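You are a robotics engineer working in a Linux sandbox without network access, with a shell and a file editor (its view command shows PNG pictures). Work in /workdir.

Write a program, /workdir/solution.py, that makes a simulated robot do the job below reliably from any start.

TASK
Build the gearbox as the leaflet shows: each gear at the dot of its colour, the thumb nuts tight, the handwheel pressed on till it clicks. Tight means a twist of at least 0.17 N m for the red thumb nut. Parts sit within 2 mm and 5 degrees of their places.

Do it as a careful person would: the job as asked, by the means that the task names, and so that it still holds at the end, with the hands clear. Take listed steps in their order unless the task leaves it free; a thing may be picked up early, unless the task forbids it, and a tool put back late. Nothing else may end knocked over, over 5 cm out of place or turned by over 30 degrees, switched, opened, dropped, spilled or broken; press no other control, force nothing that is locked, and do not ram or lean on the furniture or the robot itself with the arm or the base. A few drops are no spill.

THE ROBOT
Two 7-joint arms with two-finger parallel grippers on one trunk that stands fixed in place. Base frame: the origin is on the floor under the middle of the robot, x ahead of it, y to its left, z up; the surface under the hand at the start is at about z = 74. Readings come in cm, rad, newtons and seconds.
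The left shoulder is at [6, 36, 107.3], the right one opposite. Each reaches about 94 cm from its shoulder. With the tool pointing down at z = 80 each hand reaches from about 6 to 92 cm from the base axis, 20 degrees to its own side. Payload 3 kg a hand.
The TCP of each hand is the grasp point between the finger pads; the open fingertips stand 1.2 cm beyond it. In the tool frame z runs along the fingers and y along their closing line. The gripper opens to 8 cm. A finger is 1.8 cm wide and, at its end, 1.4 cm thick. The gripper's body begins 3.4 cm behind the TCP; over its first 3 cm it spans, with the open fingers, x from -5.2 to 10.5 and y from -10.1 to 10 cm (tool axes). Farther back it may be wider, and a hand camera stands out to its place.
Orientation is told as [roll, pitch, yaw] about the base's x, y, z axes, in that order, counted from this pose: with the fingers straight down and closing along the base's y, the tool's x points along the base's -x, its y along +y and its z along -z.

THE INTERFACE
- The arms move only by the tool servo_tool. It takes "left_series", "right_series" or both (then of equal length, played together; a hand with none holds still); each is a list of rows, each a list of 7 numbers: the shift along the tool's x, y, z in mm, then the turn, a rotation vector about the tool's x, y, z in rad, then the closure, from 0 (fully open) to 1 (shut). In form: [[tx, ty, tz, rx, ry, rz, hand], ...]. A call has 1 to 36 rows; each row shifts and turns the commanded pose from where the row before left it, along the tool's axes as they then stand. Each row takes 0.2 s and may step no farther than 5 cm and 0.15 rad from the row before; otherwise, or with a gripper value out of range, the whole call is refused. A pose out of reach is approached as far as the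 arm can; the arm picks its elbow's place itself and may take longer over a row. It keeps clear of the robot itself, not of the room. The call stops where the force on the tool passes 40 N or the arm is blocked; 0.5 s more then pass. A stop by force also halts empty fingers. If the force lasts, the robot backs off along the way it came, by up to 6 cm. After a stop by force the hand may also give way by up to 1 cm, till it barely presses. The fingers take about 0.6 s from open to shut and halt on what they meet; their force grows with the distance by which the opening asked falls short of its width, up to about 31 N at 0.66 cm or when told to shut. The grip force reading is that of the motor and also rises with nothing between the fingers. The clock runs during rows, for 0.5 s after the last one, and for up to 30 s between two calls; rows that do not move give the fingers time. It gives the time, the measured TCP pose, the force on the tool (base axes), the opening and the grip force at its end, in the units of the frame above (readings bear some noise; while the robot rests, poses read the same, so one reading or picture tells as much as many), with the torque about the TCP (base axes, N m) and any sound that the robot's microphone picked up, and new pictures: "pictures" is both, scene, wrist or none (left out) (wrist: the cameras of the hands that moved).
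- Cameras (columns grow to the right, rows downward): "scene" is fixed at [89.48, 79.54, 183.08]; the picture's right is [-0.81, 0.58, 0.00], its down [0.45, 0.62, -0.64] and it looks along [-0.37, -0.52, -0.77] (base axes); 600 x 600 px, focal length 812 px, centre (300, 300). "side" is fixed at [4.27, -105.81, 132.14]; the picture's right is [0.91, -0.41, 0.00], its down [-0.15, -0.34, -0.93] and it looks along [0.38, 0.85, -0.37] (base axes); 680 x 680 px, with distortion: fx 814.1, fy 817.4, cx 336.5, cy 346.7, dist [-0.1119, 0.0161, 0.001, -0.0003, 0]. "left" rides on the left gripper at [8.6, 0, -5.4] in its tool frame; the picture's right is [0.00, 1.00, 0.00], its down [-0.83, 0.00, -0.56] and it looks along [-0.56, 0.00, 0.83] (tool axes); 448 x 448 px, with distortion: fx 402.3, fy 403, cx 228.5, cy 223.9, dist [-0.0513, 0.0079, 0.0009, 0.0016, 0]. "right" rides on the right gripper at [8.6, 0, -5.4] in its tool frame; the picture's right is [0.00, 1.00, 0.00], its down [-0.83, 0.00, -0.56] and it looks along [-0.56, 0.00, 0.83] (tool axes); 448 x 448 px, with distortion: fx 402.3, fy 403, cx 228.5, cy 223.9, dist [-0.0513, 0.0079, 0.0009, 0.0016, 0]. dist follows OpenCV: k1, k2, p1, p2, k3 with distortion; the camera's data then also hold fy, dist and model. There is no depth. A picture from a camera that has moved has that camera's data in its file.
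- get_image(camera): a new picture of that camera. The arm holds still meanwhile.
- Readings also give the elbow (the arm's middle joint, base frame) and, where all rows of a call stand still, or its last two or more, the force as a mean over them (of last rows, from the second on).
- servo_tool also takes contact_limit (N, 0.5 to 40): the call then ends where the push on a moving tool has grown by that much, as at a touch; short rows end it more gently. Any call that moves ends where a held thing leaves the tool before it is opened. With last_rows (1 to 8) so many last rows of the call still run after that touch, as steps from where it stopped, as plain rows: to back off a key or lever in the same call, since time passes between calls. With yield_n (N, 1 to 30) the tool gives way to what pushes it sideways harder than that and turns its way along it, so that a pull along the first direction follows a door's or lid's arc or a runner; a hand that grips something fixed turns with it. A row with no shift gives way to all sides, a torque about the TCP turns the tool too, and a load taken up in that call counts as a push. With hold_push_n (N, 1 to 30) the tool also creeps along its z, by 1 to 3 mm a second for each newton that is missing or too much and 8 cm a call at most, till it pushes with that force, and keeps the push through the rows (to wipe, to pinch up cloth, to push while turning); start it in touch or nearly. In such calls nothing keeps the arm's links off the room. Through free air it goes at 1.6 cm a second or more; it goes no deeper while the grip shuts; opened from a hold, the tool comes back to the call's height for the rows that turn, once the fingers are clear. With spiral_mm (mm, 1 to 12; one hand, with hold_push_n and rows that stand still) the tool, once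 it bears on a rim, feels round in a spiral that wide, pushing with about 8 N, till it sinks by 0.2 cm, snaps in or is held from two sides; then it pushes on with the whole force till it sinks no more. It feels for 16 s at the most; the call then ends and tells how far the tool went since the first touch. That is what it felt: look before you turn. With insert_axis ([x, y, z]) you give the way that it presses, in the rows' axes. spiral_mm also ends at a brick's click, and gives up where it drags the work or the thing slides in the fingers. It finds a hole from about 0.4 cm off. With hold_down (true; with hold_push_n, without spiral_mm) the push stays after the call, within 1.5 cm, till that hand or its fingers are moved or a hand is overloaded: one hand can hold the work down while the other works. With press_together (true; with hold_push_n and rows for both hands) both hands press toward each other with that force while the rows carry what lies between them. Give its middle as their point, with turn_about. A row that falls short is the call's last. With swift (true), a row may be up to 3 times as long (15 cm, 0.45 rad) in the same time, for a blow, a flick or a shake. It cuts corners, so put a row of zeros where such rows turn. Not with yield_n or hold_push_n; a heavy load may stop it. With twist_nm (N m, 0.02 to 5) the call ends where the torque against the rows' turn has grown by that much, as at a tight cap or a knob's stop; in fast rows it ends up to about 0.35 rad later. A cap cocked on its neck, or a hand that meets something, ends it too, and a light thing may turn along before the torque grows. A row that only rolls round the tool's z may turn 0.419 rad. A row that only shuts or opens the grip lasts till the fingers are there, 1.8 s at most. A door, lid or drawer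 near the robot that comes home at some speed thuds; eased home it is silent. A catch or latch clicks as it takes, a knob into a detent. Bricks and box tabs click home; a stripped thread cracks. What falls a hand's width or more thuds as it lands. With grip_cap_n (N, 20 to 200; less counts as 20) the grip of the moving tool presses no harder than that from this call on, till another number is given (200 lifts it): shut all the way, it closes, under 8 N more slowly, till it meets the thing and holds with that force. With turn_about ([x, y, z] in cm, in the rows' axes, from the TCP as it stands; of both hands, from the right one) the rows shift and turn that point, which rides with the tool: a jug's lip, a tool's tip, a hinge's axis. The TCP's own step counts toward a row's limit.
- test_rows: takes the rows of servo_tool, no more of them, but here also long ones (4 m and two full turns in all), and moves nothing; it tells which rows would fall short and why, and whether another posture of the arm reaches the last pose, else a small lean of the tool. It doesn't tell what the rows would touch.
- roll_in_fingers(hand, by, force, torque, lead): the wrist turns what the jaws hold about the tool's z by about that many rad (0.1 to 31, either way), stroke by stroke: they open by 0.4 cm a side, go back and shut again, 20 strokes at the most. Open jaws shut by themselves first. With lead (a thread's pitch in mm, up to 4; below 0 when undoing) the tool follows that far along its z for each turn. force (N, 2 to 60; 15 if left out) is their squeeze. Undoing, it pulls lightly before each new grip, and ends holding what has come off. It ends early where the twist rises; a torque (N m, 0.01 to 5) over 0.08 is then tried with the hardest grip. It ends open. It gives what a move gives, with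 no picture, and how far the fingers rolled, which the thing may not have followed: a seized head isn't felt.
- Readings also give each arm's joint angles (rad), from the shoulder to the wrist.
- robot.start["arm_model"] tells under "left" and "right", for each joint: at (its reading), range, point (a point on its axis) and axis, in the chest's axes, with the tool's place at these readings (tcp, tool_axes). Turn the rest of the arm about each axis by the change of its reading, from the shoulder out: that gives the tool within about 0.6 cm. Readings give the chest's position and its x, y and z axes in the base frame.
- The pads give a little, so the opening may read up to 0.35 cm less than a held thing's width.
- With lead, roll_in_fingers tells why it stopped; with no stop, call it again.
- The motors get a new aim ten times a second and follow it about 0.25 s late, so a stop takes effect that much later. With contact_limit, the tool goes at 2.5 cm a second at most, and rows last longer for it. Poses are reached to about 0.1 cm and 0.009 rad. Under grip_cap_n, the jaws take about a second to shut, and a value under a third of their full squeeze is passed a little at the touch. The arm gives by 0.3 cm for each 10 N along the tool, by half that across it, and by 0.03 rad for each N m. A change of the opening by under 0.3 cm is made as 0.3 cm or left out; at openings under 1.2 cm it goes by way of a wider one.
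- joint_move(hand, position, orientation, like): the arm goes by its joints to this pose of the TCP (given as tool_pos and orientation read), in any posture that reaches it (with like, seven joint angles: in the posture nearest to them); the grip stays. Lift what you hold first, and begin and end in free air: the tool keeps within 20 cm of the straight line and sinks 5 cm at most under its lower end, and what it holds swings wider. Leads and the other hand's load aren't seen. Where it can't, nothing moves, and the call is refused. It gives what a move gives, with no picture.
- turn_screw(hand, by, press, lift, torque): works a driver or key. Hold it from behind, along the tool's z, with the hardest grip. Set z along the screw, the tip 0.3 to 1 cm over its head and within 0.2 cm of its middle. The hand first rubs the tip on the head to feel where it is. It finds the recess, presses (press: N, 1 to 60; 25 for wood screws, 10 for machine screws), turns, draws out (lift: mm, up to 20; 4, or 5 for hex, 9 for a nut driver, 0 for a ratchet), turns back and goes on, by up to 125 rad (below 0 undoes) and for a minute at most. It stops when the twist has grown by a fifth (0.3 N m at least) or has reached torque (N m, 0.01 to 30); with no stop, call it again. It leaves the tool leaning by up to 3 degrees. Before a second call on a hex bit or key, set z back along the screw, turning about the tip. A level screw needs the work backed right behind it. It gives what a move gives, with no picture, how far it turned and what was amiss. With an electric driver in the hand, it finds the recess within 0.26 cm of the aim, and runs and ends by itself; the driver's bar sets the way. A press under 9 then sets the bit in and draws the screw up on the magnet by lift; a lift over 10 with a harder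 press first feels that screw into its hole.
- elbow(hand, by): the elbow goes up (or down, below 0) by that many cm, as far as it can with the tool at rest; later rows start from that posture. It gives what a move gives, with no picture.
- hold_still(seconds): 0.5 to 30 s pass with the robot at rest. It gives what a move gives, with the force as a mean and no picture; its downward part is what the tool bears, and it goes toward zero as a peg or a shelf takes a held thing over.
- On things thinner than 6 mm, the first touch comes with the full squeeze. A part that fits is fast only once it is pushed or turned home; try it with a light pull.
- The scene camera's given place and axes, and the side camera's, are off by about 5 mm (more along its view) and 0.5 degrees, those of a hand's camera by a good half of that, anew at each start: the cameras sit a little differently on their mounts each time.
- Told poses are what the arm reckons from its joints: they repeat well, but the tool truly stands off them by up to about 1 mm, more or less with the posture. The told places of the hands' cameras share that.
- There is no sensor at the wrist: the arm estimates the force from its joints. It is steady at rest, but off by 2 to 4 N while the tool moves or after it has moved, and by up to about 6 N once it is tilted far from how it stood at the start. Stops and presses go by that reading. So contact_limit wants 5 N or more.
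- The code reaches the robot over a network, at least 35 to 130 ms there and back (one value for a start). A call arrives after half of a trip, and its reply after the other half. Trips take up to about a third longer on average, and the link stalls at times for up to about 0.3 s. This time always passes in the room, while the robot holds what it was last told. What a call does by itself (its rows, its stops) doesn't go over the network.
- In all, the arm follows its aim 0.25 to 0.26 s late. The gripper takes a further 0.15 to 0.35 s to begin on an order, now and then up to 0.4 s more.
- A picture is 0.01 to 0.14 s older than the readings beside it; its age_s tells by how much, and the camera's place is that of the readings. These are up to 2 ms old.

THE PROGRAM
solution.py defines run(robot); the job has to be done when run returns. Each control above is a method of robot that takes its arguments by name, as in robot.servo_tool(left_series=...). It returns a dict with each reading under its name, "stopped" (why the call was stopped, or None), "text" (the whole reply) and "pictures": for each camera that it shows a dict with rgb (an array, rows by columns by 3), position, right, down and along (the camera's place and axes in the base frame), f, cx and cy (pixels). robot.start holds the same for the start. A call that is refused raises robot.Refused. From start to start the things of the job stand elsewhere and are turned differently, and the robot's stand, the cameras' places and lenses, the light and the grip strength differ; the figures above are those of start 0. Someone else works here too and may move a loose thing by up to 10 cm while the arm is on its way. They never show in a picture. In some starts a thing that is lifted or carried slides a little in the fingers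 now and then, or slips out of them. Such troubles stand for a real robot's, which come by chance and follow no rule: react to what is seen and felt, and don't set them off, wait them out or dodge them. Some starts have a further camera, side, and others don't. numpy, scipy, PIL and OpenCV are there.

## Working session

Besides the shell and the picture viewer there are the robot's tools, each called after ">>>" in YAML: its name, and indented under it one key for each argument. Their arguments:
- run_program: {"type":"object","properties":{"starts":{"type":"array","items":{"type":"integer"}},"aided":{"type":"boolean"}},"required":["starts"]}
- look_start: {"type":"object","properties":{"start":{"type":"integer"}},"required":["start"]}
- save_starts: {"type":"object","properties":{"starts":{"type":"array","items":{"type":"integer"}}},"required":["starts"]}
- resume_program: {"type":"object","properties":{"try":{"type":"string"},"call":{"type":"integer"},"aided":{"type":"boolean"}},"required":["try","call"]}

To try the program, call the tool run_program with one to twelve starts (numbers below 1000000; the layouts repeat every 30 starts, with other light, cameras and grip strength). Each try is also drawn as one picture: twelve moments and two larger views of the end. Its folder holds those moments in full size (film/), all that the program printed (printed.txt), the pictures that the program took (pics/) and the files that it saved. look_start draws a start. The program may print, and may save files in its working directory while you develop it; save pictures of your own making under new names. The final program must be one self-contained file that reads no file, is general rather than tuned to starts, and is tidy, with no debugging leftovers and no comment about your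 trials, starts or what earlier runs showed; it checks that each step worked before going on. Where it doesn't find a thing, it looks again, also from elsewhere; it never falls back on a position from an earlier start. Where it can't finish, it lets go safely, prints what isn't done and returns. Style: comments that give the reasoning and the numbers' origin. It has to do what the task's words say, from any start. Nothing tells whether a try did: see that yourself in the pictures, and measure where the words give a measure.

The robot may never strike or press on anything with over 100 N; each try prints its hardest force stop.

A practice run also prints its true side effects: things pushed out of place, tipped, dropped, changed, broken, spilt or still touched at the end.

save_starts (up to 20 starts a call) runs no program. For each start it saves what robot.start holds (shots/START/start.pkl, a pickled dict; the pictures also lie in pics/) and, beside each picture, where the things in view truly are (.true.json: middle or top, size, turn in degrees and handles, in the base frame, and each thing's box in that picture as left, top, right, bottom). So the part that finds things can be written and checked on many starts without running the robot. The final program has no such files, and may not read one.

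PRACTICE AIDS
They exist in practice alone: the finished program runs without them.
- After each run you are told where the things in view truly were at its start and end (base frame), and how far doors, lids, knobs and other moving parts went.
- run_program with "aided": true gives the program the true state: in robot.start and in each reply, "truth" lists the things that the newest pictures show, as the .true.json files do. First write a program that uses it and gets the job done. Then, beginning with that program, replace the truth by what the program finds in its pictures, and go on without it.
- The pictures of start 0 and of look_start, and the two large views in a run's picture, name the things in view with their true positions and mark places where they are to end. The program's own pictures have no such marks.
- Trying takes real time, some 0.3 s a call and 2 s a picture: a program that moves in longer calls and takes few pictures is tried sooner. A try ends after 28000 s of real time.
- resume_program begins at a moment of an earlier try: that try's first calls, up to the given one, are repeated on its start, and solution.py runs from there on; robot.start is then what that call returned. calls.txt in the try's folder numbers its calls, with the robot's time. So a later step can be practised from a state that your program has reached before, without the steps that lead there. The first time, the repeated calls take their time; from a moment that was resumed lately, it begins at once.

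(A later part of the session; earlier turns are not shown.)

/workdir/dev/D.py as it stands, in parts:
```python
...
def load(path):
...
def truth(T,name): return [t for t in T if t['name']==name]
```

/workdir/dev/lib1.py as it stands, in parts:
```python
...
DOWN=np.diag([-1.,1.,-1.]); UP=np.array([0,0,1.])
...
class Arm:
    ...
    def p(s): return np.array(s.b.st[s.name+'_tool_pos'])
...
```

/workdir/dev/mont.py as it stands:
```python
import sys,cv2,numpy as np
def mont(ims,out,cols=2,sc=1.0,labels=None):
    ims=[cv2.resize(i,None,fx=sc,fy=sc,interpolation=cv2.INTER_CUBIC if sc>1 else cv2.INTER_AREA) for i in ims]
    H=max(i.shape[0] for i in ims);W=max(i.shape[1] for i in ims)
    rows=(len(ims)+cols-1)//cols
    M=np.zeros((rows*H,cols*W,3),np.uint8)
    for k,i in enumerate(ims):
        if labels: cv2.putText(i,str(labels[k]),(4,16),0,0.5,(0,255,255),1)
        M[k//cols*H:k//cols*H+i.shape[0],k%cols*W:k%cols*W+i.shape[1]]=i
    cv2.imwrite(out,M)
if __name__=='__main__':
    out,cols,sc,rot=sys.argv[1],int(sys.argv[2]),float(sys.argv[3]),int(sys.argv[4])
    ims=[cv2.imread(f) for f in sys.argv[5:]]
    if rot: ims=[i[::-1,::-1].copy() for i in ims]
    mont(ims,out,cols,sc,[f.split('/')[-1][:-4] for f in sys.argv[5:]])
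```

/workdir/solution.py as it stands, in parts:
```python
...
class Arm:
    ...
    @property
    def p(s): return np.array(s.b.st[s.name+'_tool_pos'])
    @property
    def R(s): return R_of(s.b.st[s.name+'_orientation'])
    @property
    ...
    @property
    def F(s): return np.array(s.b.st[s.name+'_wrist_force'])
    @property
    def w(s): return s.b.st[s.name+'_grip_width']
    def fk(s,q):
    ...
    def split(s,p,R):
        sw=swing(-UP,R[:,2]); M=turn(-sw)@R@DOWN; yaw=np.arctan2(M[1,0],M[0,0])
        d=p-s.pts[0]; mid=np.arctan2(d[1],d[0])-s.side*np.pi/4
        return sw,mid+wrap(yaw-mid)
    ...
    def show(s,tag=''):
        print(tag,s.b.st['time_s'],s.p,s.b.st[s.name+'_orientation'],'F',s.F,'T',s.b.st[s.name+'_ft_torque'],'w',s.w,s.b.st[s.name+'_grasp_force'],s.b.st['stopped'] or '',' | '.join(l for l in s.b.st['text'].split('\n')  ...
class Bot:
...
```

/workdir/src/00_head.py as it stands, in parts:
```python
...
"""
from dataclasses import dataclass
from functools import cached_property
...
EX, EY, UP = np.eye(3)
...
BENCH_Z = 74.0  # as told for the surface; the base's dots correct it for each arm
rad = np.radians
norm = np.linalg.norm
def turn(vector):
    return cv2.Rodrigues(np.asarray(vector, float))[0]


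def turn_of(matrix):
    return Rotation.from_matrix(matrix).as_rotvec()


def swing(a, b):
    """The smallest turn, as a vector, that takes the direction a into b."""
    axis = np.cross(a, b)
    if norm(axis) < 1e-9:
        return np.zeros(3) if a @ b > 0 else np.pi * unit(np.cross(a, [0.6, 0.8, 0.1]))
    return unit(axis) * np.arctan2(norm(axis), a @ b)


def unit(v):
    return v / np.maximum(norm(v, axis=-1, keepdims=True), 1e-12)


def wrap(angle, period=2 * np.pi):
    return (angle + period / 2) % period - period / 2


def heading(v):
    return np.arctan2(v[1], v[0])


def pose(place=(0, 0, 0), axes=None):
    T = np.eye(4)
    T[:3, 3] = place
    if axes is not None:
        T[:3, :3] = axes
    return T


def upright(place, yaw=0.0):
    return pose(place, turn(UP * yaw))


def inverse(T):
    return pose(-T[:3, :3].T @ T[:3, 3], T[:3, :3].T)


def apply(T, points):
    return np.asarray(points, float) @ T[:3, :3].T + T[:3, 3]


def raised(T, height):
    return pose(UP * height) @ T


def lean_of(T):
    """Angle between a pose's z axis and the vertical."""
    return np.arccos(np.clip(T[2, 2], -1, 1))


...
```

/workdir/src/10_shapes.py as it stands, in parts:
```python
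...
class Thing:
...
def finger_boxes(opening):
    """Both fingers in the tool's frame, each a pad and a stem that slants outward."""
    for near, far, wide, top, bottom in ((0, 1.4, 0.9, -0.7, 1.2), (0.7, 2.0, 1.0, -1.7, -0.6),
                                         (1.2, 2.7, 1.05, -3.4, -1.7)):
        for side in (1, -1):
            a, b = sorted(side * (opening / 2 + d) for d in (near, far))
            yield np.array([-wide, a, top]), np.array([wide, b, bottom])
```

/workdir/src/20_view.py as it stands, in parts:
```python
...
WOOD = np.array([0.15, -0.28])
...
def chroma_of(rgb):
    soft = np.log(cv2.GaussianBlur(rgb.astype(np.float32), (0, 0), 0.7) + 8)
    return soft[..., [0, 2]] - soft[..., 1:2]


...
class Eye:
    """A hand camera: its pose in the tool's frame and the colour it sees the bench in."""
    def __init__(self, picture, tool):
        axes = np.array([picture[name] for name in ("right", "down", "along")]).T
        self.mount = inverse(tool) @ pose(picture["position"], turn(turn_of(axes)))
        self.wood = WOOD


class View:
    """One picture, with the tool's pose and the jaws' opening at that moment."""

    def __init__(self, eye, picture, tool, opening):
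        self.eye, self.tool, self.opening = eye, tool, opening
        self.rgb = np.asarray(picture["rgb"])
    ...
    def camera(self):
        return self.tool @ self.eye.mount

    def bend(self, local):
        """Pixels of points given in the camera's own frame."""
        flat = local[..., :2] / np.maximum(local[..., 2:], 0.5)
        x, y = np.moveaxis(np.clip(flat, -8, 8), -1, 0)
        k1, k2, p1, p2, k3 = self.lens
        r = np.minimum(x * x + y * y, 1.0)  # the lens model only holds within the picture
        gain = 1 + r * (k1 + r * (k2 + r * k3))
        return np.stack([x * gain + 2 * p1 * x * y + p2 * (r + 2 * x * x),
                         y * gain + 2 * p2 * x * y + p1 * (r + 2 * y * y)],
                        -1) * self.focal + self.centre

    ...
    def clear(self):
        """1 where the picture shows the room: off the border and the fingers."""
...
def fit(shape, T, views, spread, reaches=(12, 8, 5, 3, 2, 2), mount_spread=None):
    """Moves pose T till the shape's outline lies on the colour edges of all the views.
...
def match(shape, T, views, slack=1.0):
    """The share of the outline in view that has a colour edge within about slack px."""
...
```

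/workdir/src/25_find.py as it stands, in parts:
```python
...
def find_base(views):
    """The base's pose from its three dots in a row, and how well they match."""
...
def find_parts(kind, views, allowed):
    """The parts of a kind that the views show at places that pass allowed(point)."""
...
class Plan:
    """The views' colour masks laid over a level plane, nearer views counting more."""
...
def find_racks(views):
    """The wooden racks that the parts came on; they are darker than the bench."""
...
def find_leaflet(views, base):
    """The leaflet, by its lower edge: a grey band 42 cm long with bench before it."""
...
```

View /workdir/v/b.png

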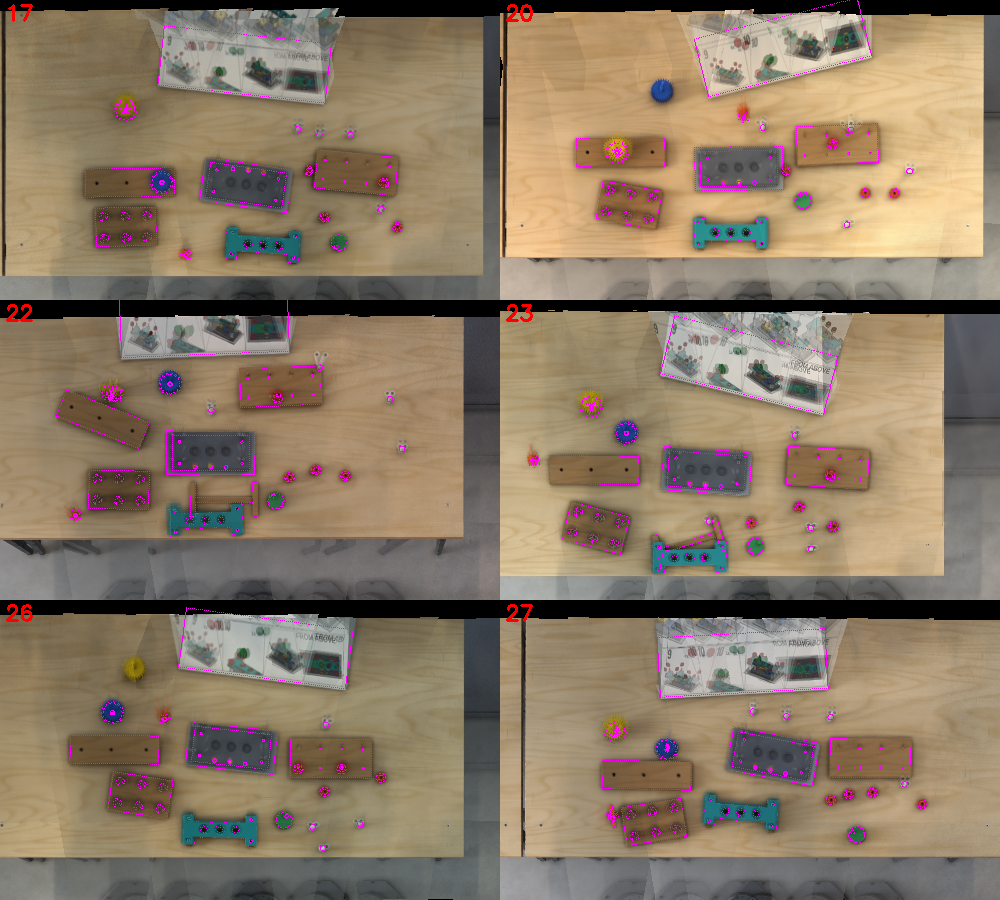

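```bash
cd /workdir
cat > src/30_arm.py <<'E'

# ---------------------------------------------------------------- the arms

class Trouble(Exception):
    """A step did not work; the text says what was seen or felt."""


class Link:
    """Calls the robot's controls and keeps the latest readings."""

    def __init__(self, robot):
        self.robot, self.readings = robot, robot.start

    def call(self, control, **arguments):
        self.readings = getattr(self.robot, control)(**arguments)
        return self.readings


def tool_axes(yaw, pitch=0.0):
    """Fingers down, camera behind them as seen along yaw; pitch lifts the camera."""
    return turn(UP * yaw) @ turn(EY * pitch) @ DOWN


class Arm:
    def __init__(self, link, name):
        self.link, self.name, self.side = link, name, 1 if name == "left" else -1
        start = link.readings
        model = start["arm_model"][name]
        chest = pose(start["chest position"], np.array(start["chest axes"]).T)
        self.first_joints, self.limits = np.array(model["at"]), np.array(model["range"])
        self.pivots = apply(chest, model["point"])
        self.axes = unit(np.array(model["axis"]) @ chest[:3, :3].T)
        self.first_tool = chest @ pose(model["tcp"], np.array(model["tool_axes"]).T)
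        self.eye = Eye(start["pictures"][name], self.tool)
        self.closure = 0.0
        self.load, self.grasp = None, None  # the thing it holds, and its pose in the tool

    def reading(self, what):
        return np.array(self.link.readings[f"{self.name}_{what}"], float)

    @property
    def tool(self):
        axes = Rotation.from_euler("xyz", self.reading("orientation")).as_matrix() @ DOWN
        return pose(self.reading("tool_pos"), axes)

    @property
    def opening(self):
        return float(self.reading("grip_width"))

    def bearing_to(self, point):
        return heading(point - self.pivots[0])

    def forward(self, joints):
        """The tool's pose at these joint angles, with the joints' pivots and axes."""
        T, pivots, axes = np.eye(4), [], []
        for pivot, axis, angle in zip(self.pivots, self.axes, joints - self.first_joints):
            pivots.append(apply(T, pivot))
            axes.append(T[:3, :3] @ axis)
            spin = turn(axis * angle)
            T = T @ pose(pivot - spin @ pivot, spin)
        return T @ self.first_tool, np.array(pivots), np.array(axes)

    def solve(self, T, margin=0.06):
        """Joint angles for a tool pose with the elbow straight up, or None if out of reach."""
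        way = self.bearing_to(T[:3, 3])
        level = turn(swing(T[:3, 2], -UP)) @ T[:3, :3] @ DOWN
        middle = self.limits[6].mean()
        roll = middle + wrap(self.side * (heading(level[:, 0]) - way) - middle)
        joints = np.array([-self.side * way, 0.4, 0, 1.8, 0, 0.94, roll])
        for _ in range(25):
            now, pivots, axes = self.forward(joints)
            miss = np.r_[(T[:3, 3] - now[:3, 3]) / 50, turn_of(T[:3, :3] @ now[:3, :3].T)]
            if np.abs(miss).max() < 2e-4:
                inside = np.minimum(joints - self.limits[:, 0], self.limits[:, 1] - joints)
                return joints if inside.min() > margin else None
            slopes = np.vstack([np.cross(axes, now[:3, 3] - pivots).T / 50, axes.T])
            slopes[:, 2] = 0
            step = np.linalg.solve(slopes.T @ slopes + 1e-4 * np.eye(7), slopes.T @ miss)
            joints = joints + step * min(1, 0.4 / np.abs(step).max())
        return None

    def rows(self, *poses, step=2.5):
        """Rows that lead the tool in straight lines through the poses."""
        rows, last = [], self.tool
        for goal in poses:
            first, shift = last, goal[:3, 3] - last[:3, 3]
            spin = turn_of(goal[:3, :3] @ last[:3, :3].T)
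            count = int(max(norm(shift) / step, norm(spin) / 0.12)) + 1
            for share in np.arange(1, count + 1) / count:
                now = pose(first[:3, 3] + share * shift, turn(share * spin) @ first[:3, :3])
                change, last = inverse(last) @ now, now
                rows.append([*10 * change[:3, 3], *turn_of(change[:3, :3]), self.closure])
        return rows

    def still(self, count):
        return [[0.0] * 6 + [self.closure]] * count

    def servo(self, rows, **options):
        """Plays rows; gives the reason if they were stopped."""
        for first in range(0, len(rows), 36):
            series = {f"{self.name}_series": np.array(rows[first:first + 36], float).tolist()}
            stopped = self.link.call("servo_tool", **series, **options)["stopped"]
            if stopped:
                return stopped
        return None

    def move(self, *poses, step=2.5, **options):
        return self.servo(self.rows(*poses, step=step), **options)

    def jump(self, T, joints):
        """Goes by the joints, which also puts the elbow back up."""
        angles = Rotation.from_matrix(T[:3, :3] @ DOWN).as_euler("xyz")
        return self.link.call("joint_move", hand=self.name, position=T[:3, 3].tolist(),
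                              orientation=angles.tolist(), like=joints.tolist())["stopped"]

    def set_jaws(self, opening, **options):
        self.closure = float(np.clip(1 - opening / 8, 0, 1))
        self.servo(self.still(1), **options)

    def look(self):
        picture = self.link.robot.get_image(camera=self.name)["pictures"][self.name]
        return View(self.eye, picture, self.tool, self.opening)
E
cat > dev/t.py <<'E'
exec(open('dev/D.py').read())
class R: pass
for s in range(30):
    r=R(); r.start=pickle.load(open(f'shots/{s}/start.pkl','rb')); link=Link(r); A=[Arm(link,n) for n in('left','right')]
    T={}
    for f in glob.glob(f'shots/{s}/pics/*.true.json'):
        d=json.load(open(f))
        for t in (d if isinstance(d,list) else d.get('things',d)): T[(t['name'],tuple(t['centre']))]=t
    T=list(T.values()); b=truth(T,'gearbox base')[0]; B=upright(b['centre'][:2]+[74],rad(b['yaw']))
    def ok(a,p,zs): return all(a.solve(pose([p[0],p[1],z],tool_axes(a.bearing_to(np.r_[p[:2],0])))) is not None for z in zs)
    pk=[all(ok(a,apply(B,[x,0,0]),(77,88)) for x in(-3.85,3.85)) for a in A]; sd=[sum(ok(a,apply(B,[x,y,0]),(77,88)) for x,y in STUDS) for a in A]
    bad=[]
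    for t in T:
        if t is b: continue
        k=[ok(a,np.array(t['centre']),(t['foot_top_z'][1],t['foot_top_z'][1]+7)) for a in A]
        need=[x==4 for x in sd] if ('spacer' in t['name'] or 'nut' in t['name']) else pk
        if not any(x and y for x,y in zip(k,need)): bad.append((t['name'][:6],t['centre'][:2],k))
    if bad or not all(pk) or min(sd)<4: print(s,b['centre'][:2],pk,sd,bad)
print(A[0].limits.T, A[1].limits.T,A[0].pivots[0], r.start['chest axes'],A[0].eye.mount)
a=A[0]
for z in (75.5,80,85,90,96,104):
    print(z,[[ (lambda v:(v[0],v[-1]) if v else None)([d for d in range(10,95) if a.solve(pose([6+d,36,z],tool_axes(0,rad(p)))) is not None])] for p in(-25,0,25,45)])
E
time python dev/t.py
```

```text
1 [48.5, -4.7] [True, True] [4, 4] [('white ', [36.2, -39.3], [False, False])]
12 [73.2, -9.5] [False, True] [2, 4] [('orange', [51.1, 34.8], [True, False]), ('yellow', [83.8, 32.0], [True, False]), ('blue o', [77.5, 19.3], [True, False])]
14 [57.6, 16.0] [True, True] [4, 3] [('white ', [59.7, -29.2], [False, True])]
17 [48.8, 3.6] [True, True] [4, 4] [('ball b', [35.4, 39.1], [False, False])]
18 [58.8, 15.1] [True, True] [4, 3] []
21 [54.2, 0.9] [True, True] [4, 4] [('ball b', [36.9, 41.2], [False, False]), ('ball b', [31.6, 40.5], [False, False])]
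23 [52.3, 13.5] [True, True] [4, 4] [('ball b', [35.4, 41.7], [False, False])]
28 [64.1, 10.7] [True, True] [4, 3] [('white ', [78.0, -8.0], [False, True]), ('white ', [72.0, -28.0], [False, True])]
[[-2.862 -1.728 -2.862  0.105 -2.862 -0.576 -3.648]
 [ 2.862  1.728  2.862  3.037  2.862  3.124  2.077]] [[-2.862 -1.728 -2.862  0.105 -2.862 -0.576 -3.648]
 [ 2.862  1.728  2.862  3.037  2.862  3.124  2.077]] [  5.986  36.012 107.3  ] [[1.0, 0.0004, 0.0], [-0.0004, 1.0, 0.0], [0.0, 0.0, 1.0]] [[-0.    -0.828 -0.56   8.63 ]
 [ 1.     0.001 -0.002  0.03 ]
 [ 0.003 -0.56   0.828 -5.36 ]
 [ 0.     0.     0.     1.   ]]
75.5 [[(46, 86)], [(30, 79)], [(21, 70)], [(13, 62)]]
80 [[(41, 87)], [(32, 80)], [(22, 71)], [(14, 63)]]
85 [[(39, 88)], [(32, 80)], [(23, 71)], [(15, 63)]]
90 [[(40, 88)], [(32, 80)], [(22, 70)], [(15, 63)]]
96 [[(40, 88)], [(31, 80)], [(20, 70)], [(13, 62)]]
104 [[(37, 87)], [(25, 78)], [(13, 68)], [(10, 61)]]
real	0m12.004s
user	0m11.802s
sys	0m0.158s
```

```bash
cd /workdir; python - <<'E'
p='src/30_arm.py'; s=open(p).read()
a=s.index("    def solve("); b=s.index("    def rows(")
s=s[:a]+'''    def solve(self, T):
        """Joint angles for a tool pose, or None if it is out of reach.

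        The elbow stands straight up, but near the shoulder it has to lean outward.
        """
        way, span = self.bearing_to(T[:3, 3]), norm((T[:3, 3] - self.pivots[0])[:2])
        level = turn(swing(T[:3, 2], -UP)) @ T[:3, :3] @ DOWN
        middle = self.limits[6].mean()
        roll = middle + wrap(self.side * (heading(level[:, 0]) - way) - middle)
        for swivel in (0, 0.35, 0.7) if span < 45 else (0,):
            joints = self.descend(T, [-self.side * way - swivel, 0.4, swivel, 1.8, 0, 0.94, roll])
            if joints is not None and np.all(np.abs(joints - self.limits.mean(1))
                                             < np.ptp(self.limits, axis=1) / 2 - 0.08):
                return joints
        return None

    def descend(self, T, joints):
        """Newton's method on all joints but the third, which sets the elbow's lean."""
        for _ in range(20):
            now, pivots, axes = self.forward(joints)
            miss = np.r_[(T[:3, 3] - now[:3, 3]) / 50, turn_of(T[:3, :3] @ now[:3, :3].T)]
            if np.abs(miss).max() < 2e-4:
                return joints
            slopes = np.vstack([np.cross(axes, now[:3, 3] - pivots).T / 50, axes.T])
            slopes[:, 2] = 0
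            step = np.linalg.solve(slopes.T @ slopes + 1e-4 * np.eye(7), slopes.T @ miss)
            joints = joints + step * min(1, 0.4 / np.abs(step).max())
        return None

'''+s[b:]
open(p,'w').write(s)
E
cat > dev/t.py <<'E'
exec(open('dev/D.py').read())
class R: pass
r=R(); r.start=pickle.load(open(f'shots/0/start.pkl','rb')); link=Link(r); A=[Arm(link,n) for n in('left','right')]
for a in A:
  for sw in (0,0.35,0.7,1.0,-0.35,-0.7):
    for d in (24,28):
        q=a.descend(pose([6+d,36*a.side,78],tool_axes(0)),np.array([-sw,0.4,sw,1.8,0,0.94,0]))
        print(a.name,sw,d,q,None if q is None else a.forward(q)[1][3])
E
time python dev/t.py | head -14
```

```text
left 0 24 [ 0.     0.109  0.     3.153  0.    -0.121 -0.   ] [ 17.63   35.992 137.816]
left 0 28 [ 0.     0.142  0.     3.043 -0.    -0.044 -0.   ] [ 18.624  35.992 137.418]
left 0.35 24 [-0.238  0.119  0.35   3.143  0.346 -0.121 -0.235] [ 17.784  35.95  137.757]
left 0.35 28 None None
left 0.7 24 None None
left 0.7 28 None None
left 1.0 24 None None
left 1.0 28 None None
left -0.35 24 [ 0.239  0.119 -0.35   3.143 -0.346 -0.121  0.235] [ 17.784  36.033 137.757]
left -0.35 28 None None
left -0.7 24 None None
left -0.7 28 None None
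right 0 24 [ 0.     0.109  0.     3.154 -0.    -0.121  0.001] [ 17.655 -35.999 137.812]
right 0 28 [-0.     0.142  0.     3.044 -0.    -0.044  0.001] [ 18.646 -36.    137.415]
real	0m0.979s
user	0m0.836s
sys	0m0.121s
```

```bash
cd /workdir; python - <<'E'
p='src/30_arm.py'; s=open(p).read()
s=s.replace("def descend(self, T, joints):","def descend(self, T, joints, held):").replace("slopes[:, 2] = 0","slopes[:, held] = 0")
open(p,'w').write(s)
E
cat > dev/t.py <<'E'
exec(open('dev/D.py').read())
class R: pass
r=R(); r.start=pickle.load(open(f'shots/0/start.pkl','rb')); link=Link(r); A=[Arm(link,n) for n in('left','right')]
for a in A[:1]:
  for sw in (0.5,0.9,1.3,-0.9):
    for d,z in ((22,78),(25,78),(28,78),(25,85),(25,92)):
        q=a.descend(pose([6+d,36*a.side,z],tool_axes(0)),np.array([-0.3*sw,0.3,0,2.8,sw,0.2,-sw]),4)
        print(a.name,sw,d,z,q,None if q is None else a.forward(q)[1][3])
E
time python dev/t.py
```

```text
left 0.5 22 78 [-0.495  0.132  0.659  3.185  0.5   -0.169 -0.336] [ 17.728  36.602 137.773]
left 0.5 25 78 [-0.209  0.131  0.365  3.105  0.5   -0.097 -0.346] [ 18.113  35.56  137.625]
left 0.5 28 78 [ 0.041  0.15   0.106  3.021  0.5   -0.033 -0.354] [ 18.775  34.59  137.322]
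left 0.5 25 85 [-0.264 -0.369  0.463  3.171  0.5    0.342 -0.303] [  2.602  31.258 139.44 ]
left 0.5 25 92 [-0.317 -0.79   0.498  3.145  0.5    0.787 -0.32 ] [ -9.263  26.835 134.694]
left 0.9 22 78 [-0.614  0.185  0.881  3.137  0.9   -0.182 -0.634] [ 18.625  37.127 137.396]
left 0.9 25 78 [-0.193  0.153  0.453  3.057  0.9   -0.086 -0.644] [ 18.612  34.788 137.399]
left 0.9 28 78 [ 0.257  0.167 -0.008  2.974  0.9    0.002 -0.651] [ 18.949  32.655 137.093]
left 0.9 25 85 [-0.577 -0.447  0.918  3.13   0.9    0.454 -0.556] [  1.9    25.51  137.964]
left 0.9 25 92 [ 2.515  0.974 -2.221  3.102  0.9    0.998 -0.59 ] [ -9.045  16.98  129.195]
left 1.3 22 78 [-0.685  0.272  1.     3.057  1.3   -0.237 -0.995] [ 20.268  38.7   136.549]
left 1.3 25 78 [ 0.186  0.165  0.153  2.986  1.3   -0.026 -0.963] [ 18.746  32.315 137.141]
left 1.3 28 78 [ 0.942  0.237 -0.604  2.908  1.3    0.139 -0.947] [ 18.023  27.418 136.427]
left 1.3 25 85 [ 2.261  0.784 -1.781  3.078  1.3    0.799 -0.794] [ -1.234  14.576 130.88 ]
left 1.3 25 92 [ 2.194  1.566 -1.842  3.043  1.3    1.592 -0.854] [ -5.981   5.694 109.668]
left -0.9 22 78 [ 0.615  0.185 -0.881  3.137 -0.9   -0.182  0.634] [ 18.626  34.86  137.396]
left -0.9 25 78 [ 0.193  0.153 -0.453  3.057 -0.9   -0.085  0.643] [ 18.612  37.199 137.399]
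left -0.9 28 78 [-0.257  0.167  0.009  2.974 -0.9    0.002  0.651] [ 18.948  39.331 137.093]
left -0.9 25 85 [ 0.577 -0.447 -0.919  3.13  -0.9    0.454  0.556] [  1.894  46.474 137.963]
left -0.9 25 92 [-2.514  0.974  2.221  3.102 -0.9    0.999  0.59 ] [ -9.053  55.007 129.189]
real	0m0.527s
user	0m0.635s
sys	0m0.061s
```

```bash
cd /workdir; python - <<'E'
p='src/30_arm.py'; s=open(p).read()
a=s.index("    def solve("); b=s.index("    def rows(")
s=s[:a]+'''    def solve(self, T):
        """Joint angles for a tool pose with the elbow straight up; None if out of reach."""
        way = self.bearing_to(T[:3, 3])
        level = turn(swing(T[:3, 2], -UP)) @ T[:3, :3] @ DOWN
        middle = self.limits.mean(1)
        roll = middle[6] + wrap(self.side * (heading(level[:, 0]) - way) - middle[6])
        joints = np.array([-self.side * way, 0.4, 0, 1.8, 0, 0.94, roll])
        for _ in range(20):
            now, pivots, axes = self.forward(joints)
            miss = np.r_[(T[:3, 3] - now[:3, 3]) / 50, turn_of(T[:3, :3] @ now[:3, :3].T)]
            if np.abs(miss).max() < 2e-4:
                return joints if self.room_in(joints) > 0.05 else None
            slopes = np.vstack([np.cross(axes, now[:3, 3] - pivots).T / 50, axes.T])
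            slopes[:, 2] = 0  # the third joint would lean the elbow
            step = np.linalg.solve(slopes.T @ slopes + 1e-4 * np.eye(7), slopes.T @ miss)
            joints = joints + step * min(1, 0.4 / np.abs(step).max())
        return None

    def room_in(self, joints):
        """How far the joints are from their limits. A nearly straight elbow counts as one."""
        return min(np.min(joints - self.limits[:, 0]), np.min(self.limits[:, 1] - joints),
                   joints[3] - 0.62)

'''+s[b:]
open(p,'w').write(s)
E
cat > src/40_bench.py <<'E'

# ---------------------------------------------------------------- the bench and ways over it

HAND_BOXES = [  # in the tool's frame: palm, the block on its back, camera, stalk, wrist
    ([-3.1, -10.2, -10.5], [3.1, 10.2, -3.4]), ([-5.3, -2.2, -8.6], [-3.0, 2.2, -3.9]),
    ([6.5, -2.2, -9.0], [10.7, 2.2, -4.1]), ([3.0, -1.2, -10.5], [8.0, 1.2, -5.5]),
    ([-6.5, -6.5, -28.0], [6.5, 6.5, -10.5])]
CORNERS = np.array(list(product((0, 1), repeat=3)))
CRUISE = BENCH_Z + 15  # a carried gear then passes over the finished gearbox


def gaps(boxes, tool, cloud):
    """Each box's distance from the bench top and a cloud of points (below 0: overlap)."""
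    low, high = np.array(boxes, float).transpose(1, 0, 2)[:, :, None]
    over_bench = apply(tool, low + CORNERS * (high - low))[..., 2].min(1) - BENCH_Z
    local = apply(inverse(tool), cloud)
    local = local[np.all((local > low.min(0) - 3) & (local < high.max(0) + 3), axis=1)]
    outside = np.maximum(low - local, local - high)
    apart = norm(np.maximum(outside, 0), axis=2) + np.minimum(outside.max(2), 0)
    return np.minimum(apart.min(1, initial=3.0), over_bench)


def clearance(tool, opening, cloud):
    """The room round the fingers and round the rest of the hand."""
    each = gaps([*finger_boxes(opening), *HAND_BOXES], tool, cloud)
    return each[:6].min(), each[6:].min()


def backed(tool, distance):
    return tool @ pose([0, 0, -distance])


class Bench:
    """What is known to stand on the bench, and how the arms get about between it."""

    def __init__(self, robot):
        self.link = Link(robot)
        self.arms = [Arm(self.link, name) for name in ("left", "right")]
        self.things, self.base, self.leaflet, self.plan = [], None, None, None
        self.working = None

    def cloud(self, near=None, without=()):
        clouds = [thing.cloud for thing in self.things if thing not in without
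                  and all(thing is not arm.load for arm in self.arms)]
        cloud = np.concatenate([np.zeros((0, 3)), *clouds])
        return cloud if near is None else cloud[norm((cloud - near)[:, :2], axis=1) < 24]

    def room(self, arm, tool, cloud):
        """The least gap round the hand and what it carries."""
        boxes = [*finger_boxes(arm.opening), *HAND_BOXES]
        if arm.load:
            own = apply(arm.grasp, arm.load.shape.cloud)
            boxes.append((own.min(0), own.max(0)))
        return gaps(boxes, tool, cloud).min()

    def route(self, arm, goal):
        """Up, across by the joints, and down: the lowest such way that is clear."""
        cloud, here = self.cloud(), arm.tool
        need = min(2.0, self.room(arm, here, cloud) - 0.2, self.room(arm, goal, cloud) - 0.2)
        for height in (0, CRUISE, CRUISE + 6, CRUISE + 12, CRUISE + 19):
            top, over = (raised(T, max(0.0, height - T[2, 3])) for T in (here, goal))
            first, last = arm.solve(top) if height else arm.reading("joint angles"), arm.solve(over)
            if first is None or last is None:
                continue
            count = int(np.abs(last - first).max() / 0.05) + 2
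            way = [arm.forward(joints)[0] for joints in np.linspace(first, last, count)]
            way += [raised(T, rise) for T, end in ((here, top), (goal, over))
                    for rise in np.arange(0, end[2, 3] - T[2, 3], 2.0)]
            if all(self.room(arm, T, cloud) >= need for T in way):
                return top, over, last
        raise Trouble(f"no clear way for the {arm.name} hand")

    def travel(self, arm, goal):
        """Takes a hand through free air, after the other one has got out of the way."""
        if self.working not in (None, arm):
            self.park(self.working)
        self.working = arm
        top, over, joints = self.route(arm, goal)
        stopped = top[2, 3] > arm.tool[2, 3] + 0.2 and arm.move(top)
        stopped = stopped or self.swing_to(arm, over, joints)
        stopped = stopped or over[2, 3] > goal[2, 3] + 0.05 and arm.move(goal)
        if stopped:
            raise Trouble(f"the {arm.name} hand was stopped on its way: {stopped}")

    def swing_to(self, arm, goal, joints, splits=3):
        """A joint move; the robot refuses wide arcs, so those are made in halves."""
        try:
            return arm.jump(goal, joints)
        except self.link.robot.Refused as refusal:
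            if not splits:
                raise Trouble(f"the {arm.name} arm can't go there: {refusal}") from None
        half = (arm.reading("joint angles") + joints) / 2
        return (self.swing_to(arm, arm.forward(half)[0], half, splits - 1)
                or self.swing_to(arm, goal, joints, splits - 1))

    def park(self, arm):
        self.travel(arm, pose([36, 52 * arm.side, BENCH_Z + 34], tool_axes(0)))
        self.working = None

    # ------------------------------------------------------------ looking

    @staticmethod
    def aimed(arm, point, way, slope, distance):
        """The tool's pose at which its camera looks at point, along way and down by slope."""
        along = arm.eye.mount[:3, 2]
        axes = tool_axes(way, slope - np.arcsin(along[2]))
        return pose(point - axes @ (arm.eye.mount[:3, 3] + distance * along), axes)

    def view(self, arm, point, way, slope=rad(52), distance=20.0, subject=None):
        """Takes a picture of a point, from as near the wished-for side as there is room."""
        cloud, others = self.cloud(point), self.cloud(point, [subject])
        others = others[others[:, 2] > point[2]] - point
        options = []
        for aside, steeper, farther in product((0, 20, -20, 40, -40, 65, -65), (0, 12, -12, 24),
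                                               (0, 4, 9)):
            T = self.aimed(arm, point, way + rad(aside), slope + rad(steeper), distance + farther)
            sight = unit(apply(T, arm.eye.mount[:3, 3]) - point)
            hidden = np.any(norm(np.cross(others, sight), axis=1) < 1.0) and subject is not None
            options.append((abs(aside) / 20 + abs(steeper) / 12 + farther / 4 + 3 * hidden, T))
        for _, T in sorted(options, key=lambda option: option[0]):
            if arm.solve(T) is not None and self.room(arm, T, cloud) > 2.0:
                self.travel(arm, T)
                return arm.look()
        raise Trouble(f"the {arm.name} camera can't get a view of {np.round(point)}")

    def sweep(self, shift=(0, 0)):
        """Overlapping pictures of the whole bench, from over the height of the leaflet."""
        views = []
        for arm, columns in zip(self.arms, ((52, 34, 16), (-38, -20, -2))):
            for number, y in enumerate(columns):
                for x in (54, 38, 22)[::-1 if number % 2 else 1]:
                    T = self.aimed(arm, np.r_[np.add([x, y], shift), BENCH_Z + 40], 0, rad(70), 0)
                    if arm.solve(T) is not None:
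                        self.travel(arm, T)
                        views.append(arm.look())
        return views

    def survey(self):
        """Finds the fixed things, calibrates both cameras on the base, and lists the parts."""
        for arm in self.arms:
            arm.move(raised(arm.tool, max(0.0, BENCH_Z + 34 - arm.tool[2, 3])))
        self.park(self.arms[1])
        views = self.sweep()
        for arm in self.arms:
            arm.eye.balance([view for view in views if view.eye is arm.eye])
        base = find_base(views)
        if base is None:
            views += self.sweep((8, 9))
            base = find_base(views)
        if base is None:
            raise Trouble("the base's three dots are nowhere to be seen")
        self.base, self.leaflet = Thing(BASE, base), find_leaflet(views, base)
        self.things = [self.base, *filter(None, [self.leaflet]), *find_racks(views)]
        self.plan = Plan(views, BENCH_Z)
        for kind in KINDS:
            self.things += find_parts(kind, views, self.open_to_parts)[:kind.count]
        for arm in self.arms[::-1]:
            self.calibrate(arm)

    def open_to_parts(self, point):
        """False on and behind the leaflet, whose drawings have the parts' colours."""
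        if self.leaflet is None:
            return True
        _, along, before = apply(inverse(self.leaflet.pose), point)
        return abs(along) > 23 or before > 1.0

    def calibrate(self, arm):
        """Finds how the camera sits on the hand, from views of the dots from all round."""
        dots = apply(self.base.pose, [0, 3.6, BLOCK_TOP])
        way, views = arm.bearing_to(dots), []
        for aside, slope, distance, offset in (
                (0, 56, 28, (-5, 6)), (0, 56, 28, (-5, -6)), (0, 36, 24, (0, 0)),
                (0, 76, 20, (0, 0)), (65, 56, 20, (3, 0)), (30, 56, 18, (-2, 0)),
                (-35, 56, 18, (2, 0)), (-80, 56, 20, (-2, 0))):
            looking = way + arm.side * rad(aside)
            point = dots + turn(UP * looking) @ [*offset, 0]
            views.append(self.view(arm, point, looking, rad(slope), distance))
        self.base.pose = fit(BASE, self.base.pose, views, [1, 1, 0.1, 0, 0, 0.1],
                             (14, 10, 6, 4, 3, 2, 2), [0.3, 0.3, 0.3, 0.01, 0.01, 0.01])
        if match(BASE, self.base.pose, views, 1.5) < 0.5:
            raise Trouble(f"the {arm.name} camera's pictures of the base don't agree")
E
python - <<'E'
p='/workdir/src/20_view.py'; s=open(p).read()
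s=s.replace('''        self.wood = WOOD

''','''        self.wood = WOOD

    def balance(self, views):
        """Takes the commonest woody colour in views of the bench for its wood."""
        seen = np.concatenate([chroma_of(view.rgb)[::4, ::4].reshape(-1, 2) for view in views])
        self.wood = np.median(seen[norm(seen - WOOD, axis=1) < 0.2], 0)

''')
s=s.replace('''    def bend(self, local):''','''    def from_tool(self):
        """The same picture with the tool's frame for the world, to measure what is held."""
        view = copy(self)
        view.tool = np.eye(4)
        return view

    def bend(self, local):''')
open(p,'w').write(s)
p='/workdir/src/00_head.py'; s=open(p).read()
s=s.replace("from dataclasses","from copy import copy\nfrom dataclasses")
open(p,'w').write(s)
E
cat > dev/build.py <<'E'
# python dev/build.py [experiment file]  -> solution.py ; without argument: the final program
import sys,glob
s=''.join(open(f).read() for f in sorted(glob.glob('/workdir/src/*.py')))
if len(sys.argv)>1: s+='\n'+open('/workdir/dev/hooks.py').read()+'\n'+''.join(open(f).read() for f in sys.argv[1:])
open('/workdir/solution.py','w').write(s)
E
cat > dev/hooks.py <<'E'
# ---- development hooks
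import pickle as _pk, time as _tm, os as _os, traceback as _tb, sys as _sys
np.set_printoptions(precision=3,suppress=True,linewidth=200)
_N=[0]; _LOG=open('log.txt','w',buffering=1); _VIEWS=open('views.pkl','wb')
def LOG(*a): print(f'[{_N[0]}]',*a,file=_LOG)
_call=Link.call
def _logged(self,control,**a):
    try: r=_call(self,control,**a)
    except Exception as e: LOG('  REFUSED',control,e); raise
    _N[0]+=1; h=a.get('hand') or ('left' if 'left_series' in a else 'right')
    extra=' | '.join(l for l in r['text'].split('\n') if not l.startswith(('left_','right_','chest','time_s')) and 'joints allow' not in l and l.strip())
    opt={k:v for k,v in a.items() if 'series' not in k and k not in('hand','position','orientation','like')}
    LOG('   ',control[:5],h[0],len(a.get(h+'_series',[])),opt or '','t',r['time_s'],'p',r[h+'_tool_pos'],r[h+'_orientation'],'F',r[h+'_wrist_force'],'T',r[h+'_ft_torque'],'w',r[h+'_grip_width'],r[h+'_grasp_force'],extra[:400])
    return r
Link.call=_logged
_look=Arm.look
def _looked(self):
    v=_look(self); _N[0]+=1; v.n=_N[0]; f=_sys._getframe(1); tag=f.f_code.co_name+'<'+f.f_back.f_code.co_name
    LOG('    look',self.name,tag)
    _pk.dump(dict(n=_N[0],tag=tag,hand=self.name,rgb=v.rgb,focal=v.focal,centre=v.centre,lens=v.lens,tool=v.tool,opening=v.opening,mount=self.eye.mount,wood=self.eye.wood,load=self.load and self.load.kind.name,grasp=self.grasp),_VIEWS); _VIEWS.flush()
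    return v
Arm.look=_looked
def _thing(t): return dict(kind=KINDS.index(t.kind) if t.kind else None,shape=None if t.kind else ([BASE,LEAFLET]+RACKS).index(t.shape),**{k:v for k,v in vars(t).items() if k not in('kind','shape')})
def SAVE(b,name):
    st=dict(n=_N[0],things=[_thing(t) for t in b.things],plan=vars(b.plan),working=b.working and b.working.name,
      arms=[dict(mount=a.eye.mount,wood=a.eye.wood,closure=a.closure,load=b.things.index(a.load) if a.load else None,grasp=a.grasp,model={k:getattr(a,k) for k in('first_joints','limits','pivots','axes','first_tool')}) for a in b.arms])
    st['plan']={k:v for k,v in st['plan'].items() if k!='points'} if name!='survey' else st['plan']
    if name!='survey': st['plan']=None
    _pk.dump(st,open(f'state_{name}.pkl','wb')); LOG('SAVED',name)
def RESTORE(cls,robot,path):
    st=_pk.load(open(path,'rb')); b=cls.__new__(cls); b.link=Link(robot); b.things=[]; _N[0]=st['n']
    for d in st['things']:
        k=KINDS[d['kind']] if d['kind'] is not None else None
        t=Thing(k.shape if k else ([BASE,LEAFLET]+RACKS)[d['shape']],d['pose'],k); vars(t).update({a:v for a,v in d.items() if a not in('kind','shape')}); b.things.append(t)
    b.base=b.things[0]; b.leaflet=b.things[1]; b.plan=Plan.__new__(Plan)
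    vars(b.plan).update(st['plan'] or _pk.load(open(_os.path.dirname(path)+'/state_survey.pkl','rb'))['plan']); b.arms=[]
    if st['plan'] or True: _os.path.exists('state_survey.pkl') or _os.symlink(_os.path.realpath(_os.path.dirname(path)+'/state_survey.pkl'),'state_survey.pkl')
    for name,d in zip(('left','right'),st['arms']):
        a=Arm.__new__(Arm); a.link,a.name,a.side=b.link,name,1 if name=='left' else -1; vars(a).update(d['model']); a.eye=Eye.__new__(Eye); a.eye.mount,a.eye.wood=d['mount'],d['wood']
        a.closure,a.grasp,a.load=d['closure'],d['grasp'],None if d['load'] is None else b.things[d['load']]; b.arms.append(a)
    b.working=next((a for a in b.arms if a.name==st['working']),None)
    return b
def LIST(b):
    for t in b.things: LOG('THING',t.kind.name if t.kind else 'fixed',t.middle,'lean %.0f yaw %.0f'%(np.degrees(lean_of(t.pose)),np.degrees(heading(t.pose[:,0]))))
E
cat > dev/x_survey.py <<'E'
def run(robot):
    b=Bench(robot); t=_tm.process_time()
    try: b.survey()
    finally: LIST(b)
    for a in b.arms: LOG('mount',a.eye.mount[:3,3],a.eye.wood)
    SAVE(b,'survey'); print(_N[0],[sum(t.kind is k for t in b.things) for k in KINDS],b.base.pose[:3,3],round(_tm.process_time()-t))
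E
python dev/build.py dev/x_survey.py
```

```text
(no output)
```

>>> run_program:
  starts: [0,2]

```text
start 0: the program ran to its end; ended at 94 s after 73 calls; force stops 0; side effects: none; picture: runs/008_start0/film.png
truly, at the start (base frame, cm): gearbox base middle [62.8, 5.8, 77.3], turned 90.0 degrees; orange pinion middle [46.1, 47.1, 76.9], turned -65.0 degrees; yellow double gear middle [60.8, 43.7, 76.4], turned 93.0 degrees; blue output gear middle [64.6, 28.2, 76.4], turned 32.0 degrees; ball bearing middle [40.4, 35.5, 76.4], turned -86.0 degrees; ball bearing middle [40.8, 30.1, 76.4], turned -86.0 degrees; ball bearing middle [41.2, 24.7, 76.4], turned -86.0 degrees; ball bearing middle [35.0, 35.1, 76.4], turned -86.0 degrees; ball bearing middle [35.4, 29.7, 76.4], turned -86.0 degrees; ball bearing middle [35.8, 24.3, 76.4], turned -86.0 degrees; white spacer middle [46.8, -28.2, 75.6], turned 173.0 degrees; white spacer middle [34.0, -12.9, 75.6], turned 138.0 degrees; white spacer middle [37.9, -17.5, 75.6], turned 160.0 degrees; white spacer middle [57.8, -26.1, 77.0], turned -140.0 degrees; teal top plate middle [44.5, 12.9, 75.3], turned -169.0 degrees; red thumb nut middle [66.9, -8.8, 74.7], turned 89.0 degrees
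truly, at the end (base frame, cm): gearbox base middle [62.8, 5.8, 77.3], turned 90.0 degrees; orange pinion middle [46.1, 47.1, 76.9], turned -65.0 degrees; yellow double gear middle [60.8, 43.7, 76.4], turned 93.0 degrees; blue output gear middle [64.6, 28.2, 76.4], turned 32.0 degrees; ball bearing middle [40.4, 35.5, 76.4], turned -86.0 degrees; ball bearing middle [40.8, 30.1, 76.4], turned -86.0 degrees; ball bearing middle [41.2, 24.7, 76.4], turned -86.0 degrees; ball bearing middle [35.0, 35.1, 76.4], turned -86.0 degrees; ball bearing middle [35.4, 29.7, 76.4], turned -86.0 degrees; ball bearing middle [35.8, 24.3, 76.4], turned -86.0 degrees; white spacer middle [46.8, -28.2, 75.6], turned 173.0 degrees; white spacer middle [34.0, -12.9, 75.6], turned 138.0 degrees; white spacer middle [37.9, -17.5, 75.6], turned 160.0 degrees; white spacer middle [57.8, -26.1, 77.0], turned -140.0 degrees; teal top plate middle [44.5, 12.9, 75.3], turned -169.0 degrees; red thumb nut middle [66.9, -8.8, 74.7], turned 89.0 degrees
73 [6, 1, 1, 1, 4, 1, 4, 1] [62.708  5.815 74.033] 15

start 2: the program ran to its end; ended at 93 s after 73 calls; force stops 0; side effects: none; picture: runs/008_start2/film.png
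truly, at the start (base frame, cm): gearbox base middle [48.5, -7.3, 77.3], turned 32.0 degrees; orange pinion middle [36.4, 25.5, 76.9], turned -131.0 degrees; yellow double gear middle [55.9, 24.9, 76.4], turned 1.0 degrees; blue output gear middle [57.4, 12.3, 76.4], turned 154.0 degrees; ball bearing middle [35.7, 18.0, 76.4], turned -99.0 degrees; ball bearing middle [34.9, 12.6, 76.4], turned -99.0 degrees; ball bearing middle [34.0, 7.3, 76.4], turned -99.0 degrees; ball bearing middle [30.4, 18.8, 76.4], turned -99.0 degrees; ball bearing middle [29.5, 13.5, 76.4], turned -99.0 degrees; ball bearing middle [28.7, 8.2, 76.4], turned -99.0 degrees; white spacer middle [51.9, -43.9, 75.6], turned 129.0 degrees; white spacer middle [56.5, -37.4, 75.6], turned -19.0 degrees; white spacer middle [39.6, -48.9, 75.6], turned 75.0 degrees; white spacer middle [41.3, -26.6, 77.0], turned -109.0 degrees; teal top plate middle [27.4, -6.7, 75.7], turned -93.0 degrees; red thumb nut middle [38.4, -18.6, 74.7], turned 177.0 degrees
truly, at the end (base frame, cm): gearbox base middle [48.5, -7.3, 77.3], turned 32.0 degrees; orange pinion middle [36.4, 25.5, 76.9], turned -131.0 degrees; yellow double gear middle [55.9, 24.9, 76.4], turned 1.0 degrees; blue output gear middle [57.4, 12.3, 76.4], turned 154.0 degrees; ball bearing middle [35.7, 18.0, 76.4], turned -99.0 degrees; ball bearing middle [34.9, 12.6, 76.4], turned -99.0 degrees; ball bearing middle [34.0, 7.3, 76.4], turned -99.0 degrees; ball bearing middle [30.4, 18.8, 76.4], turned -99.0 degrees; ball bearing middle [29.5, 13.5, 76.4], turned -99.0 degrees; ball bearing middle [28.7, 8.2, 76.4], turned -99.0 degrees; white spacer middle [51.9, -43.9, 75.6], turned 129.0 degrees; white spacer middle [56.5, -37.4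, 75.6], turned -19.0 degrees; white spacer middle [39.6, -48.9, 75.6], turned 75.0 degrees; white spacer middle [41.3, -26.6, 77.0], turned -109.0 degrees; teal top plate middle [27.4, -6.7, 75.7], turned -93.0 degrees; red thumb nut middle [38.4, -18.6, 74.7], turned 177.0 degrees
73 [5, 1, 1, 1, 4, 1, 4, 1] [48.54  -7.356 73.975] 14
```

```bash
cd /workdir; grep -h "THING\|mount\|REFUSED" runs/008_start2/log.txt; tail -3 runs/008_start0/calls.txt; grep -c . runs/008_start0/calls.txt; sed -n 1,8p runs/008_start0/log.txt | cut -c1-250
```

```text
[73] THING fixed [48.54  -7.356 77.275] lean 0 yaw -148
[73] THING fixed [ 64.716 -14.946  74.3  ] lean 60 yaw -3
[73] THING fixed [49.138 18.692 74.7  ] lean 0 yaw 82
[73] THING fixed [ 45.484 -33.026  75.15 ] lean 0 yaw 90
[73] THING fixed [32.14  13.255 74.7  ] lean 0 yaw 81
[73] THING bearing [30.498 18.966 75.76 ] lean 0 yaw -5
[73] THING bearing [28.957  8.06  74.533] lean 0 yaw -6
[73] THING bearing [35.866 18.161 75.773] lean 0 yaw -2
[73] THING bearing [29.682 13.374 75.232] lean 0 yaw -3
[73] THING bearing [35.048 12.812 75.61 ] lean 0 yaw 13
[73] THING blue gear [57.849 12.326 75.415] lean 13 yaw -6
[73] THING yellow gear [56.124 24.994 75.857] lean 0 yaw 90
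[73] THING orange pinion [36.586 25.614 76.302] lean 0 yaw -12
[73] THING spacer [ 56.544 -37.916  75.624] lean 0 yaw -5
[73] THING spacer [ 39.642 -49.4    75.786] lean 0 yaw 10
[73] THING spacer [ 51.937 -44.408  75.698] lean 0 yaw 6
[73] THING spacer [ 41.296 -27.089  76.966] lean 0 yaw 18
[73] THING top plate [27.401 -7.252 75.72 ] lean 2 yaw 87
[73] THING thumb nut [ 42.568 -45.761  74.795] lean 0 yaw -9
[73] THING thumb nut [ 36.427 -37.566  74.803] lean 0 yaw -8
[73] THING thumb nut [ 43.182 -34.436  76.161] lean 9 yaw 178
[73] THING thumb nut [ 38.398 -19.13   74.817] lean 179 yaw 178
[73] THING handwheel [ 32.454 -28.022  73.764] lean 166 yaw 25
[73] mount [ 8.718 -0.069 -5.903] [ 0.136 -0.244]
[73] mount [ 8.755  0.337 -5.488] [ 0.163 -0.284]
71 92.3 s get_image
72 94.2 s joint_move
73 94.3 s get_image
73
[1]     servo l 4  t 1.4 p [48.6, 36.59, 107.98] [0.002, 0.002, 0.002] F [0.0, 0.7, -1.0] T [-0.08, 0.08, 0.1] w 7.99 0.1 
[2]     servo r 2  t 2.4 p [65.21, -20.81, 107.99] [0.0, 0.0, 0.002] F [1.4, 0.8, -1.3] T [-0.12, 0.27, -0.09] w 7.99 0.1 
[3]     joint r 0  t 4.7 p [35.99, -52.0, 108.02] [0.0, 0.0, 0.0] F [1.1, -0.5, 0.6] T [0.18, 0.13, -0.08] w 7.99 0.1 
[4]     joint l 0  t 6.7 p [61.07, 52.0, 106.67] [0.0, 0.246, 0.002] F [-1.7, -0.8, 0.6] T [0.14, -0.12, 0.01] w 7.99 0.1 
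[5]     look left sweep<survey
[6]     joint l 0  t 9.2 p [45.14, 51.95, 106.73] [0.0, 0.244, 0.002] F [0.3, -0.4, 1.4] T [0.07, 0.02, 0.03] w 7.99 0.0 
[7]     look left sweep<survey
[8]     joint l 0  t 10.8 p [29.17, 51.96, 106.64] [0.0, 0.244, 0.002] F [-0.1, -0.9, -0.7] T [0.08, 0.04, 0.03] w 7.99 0.0 
```

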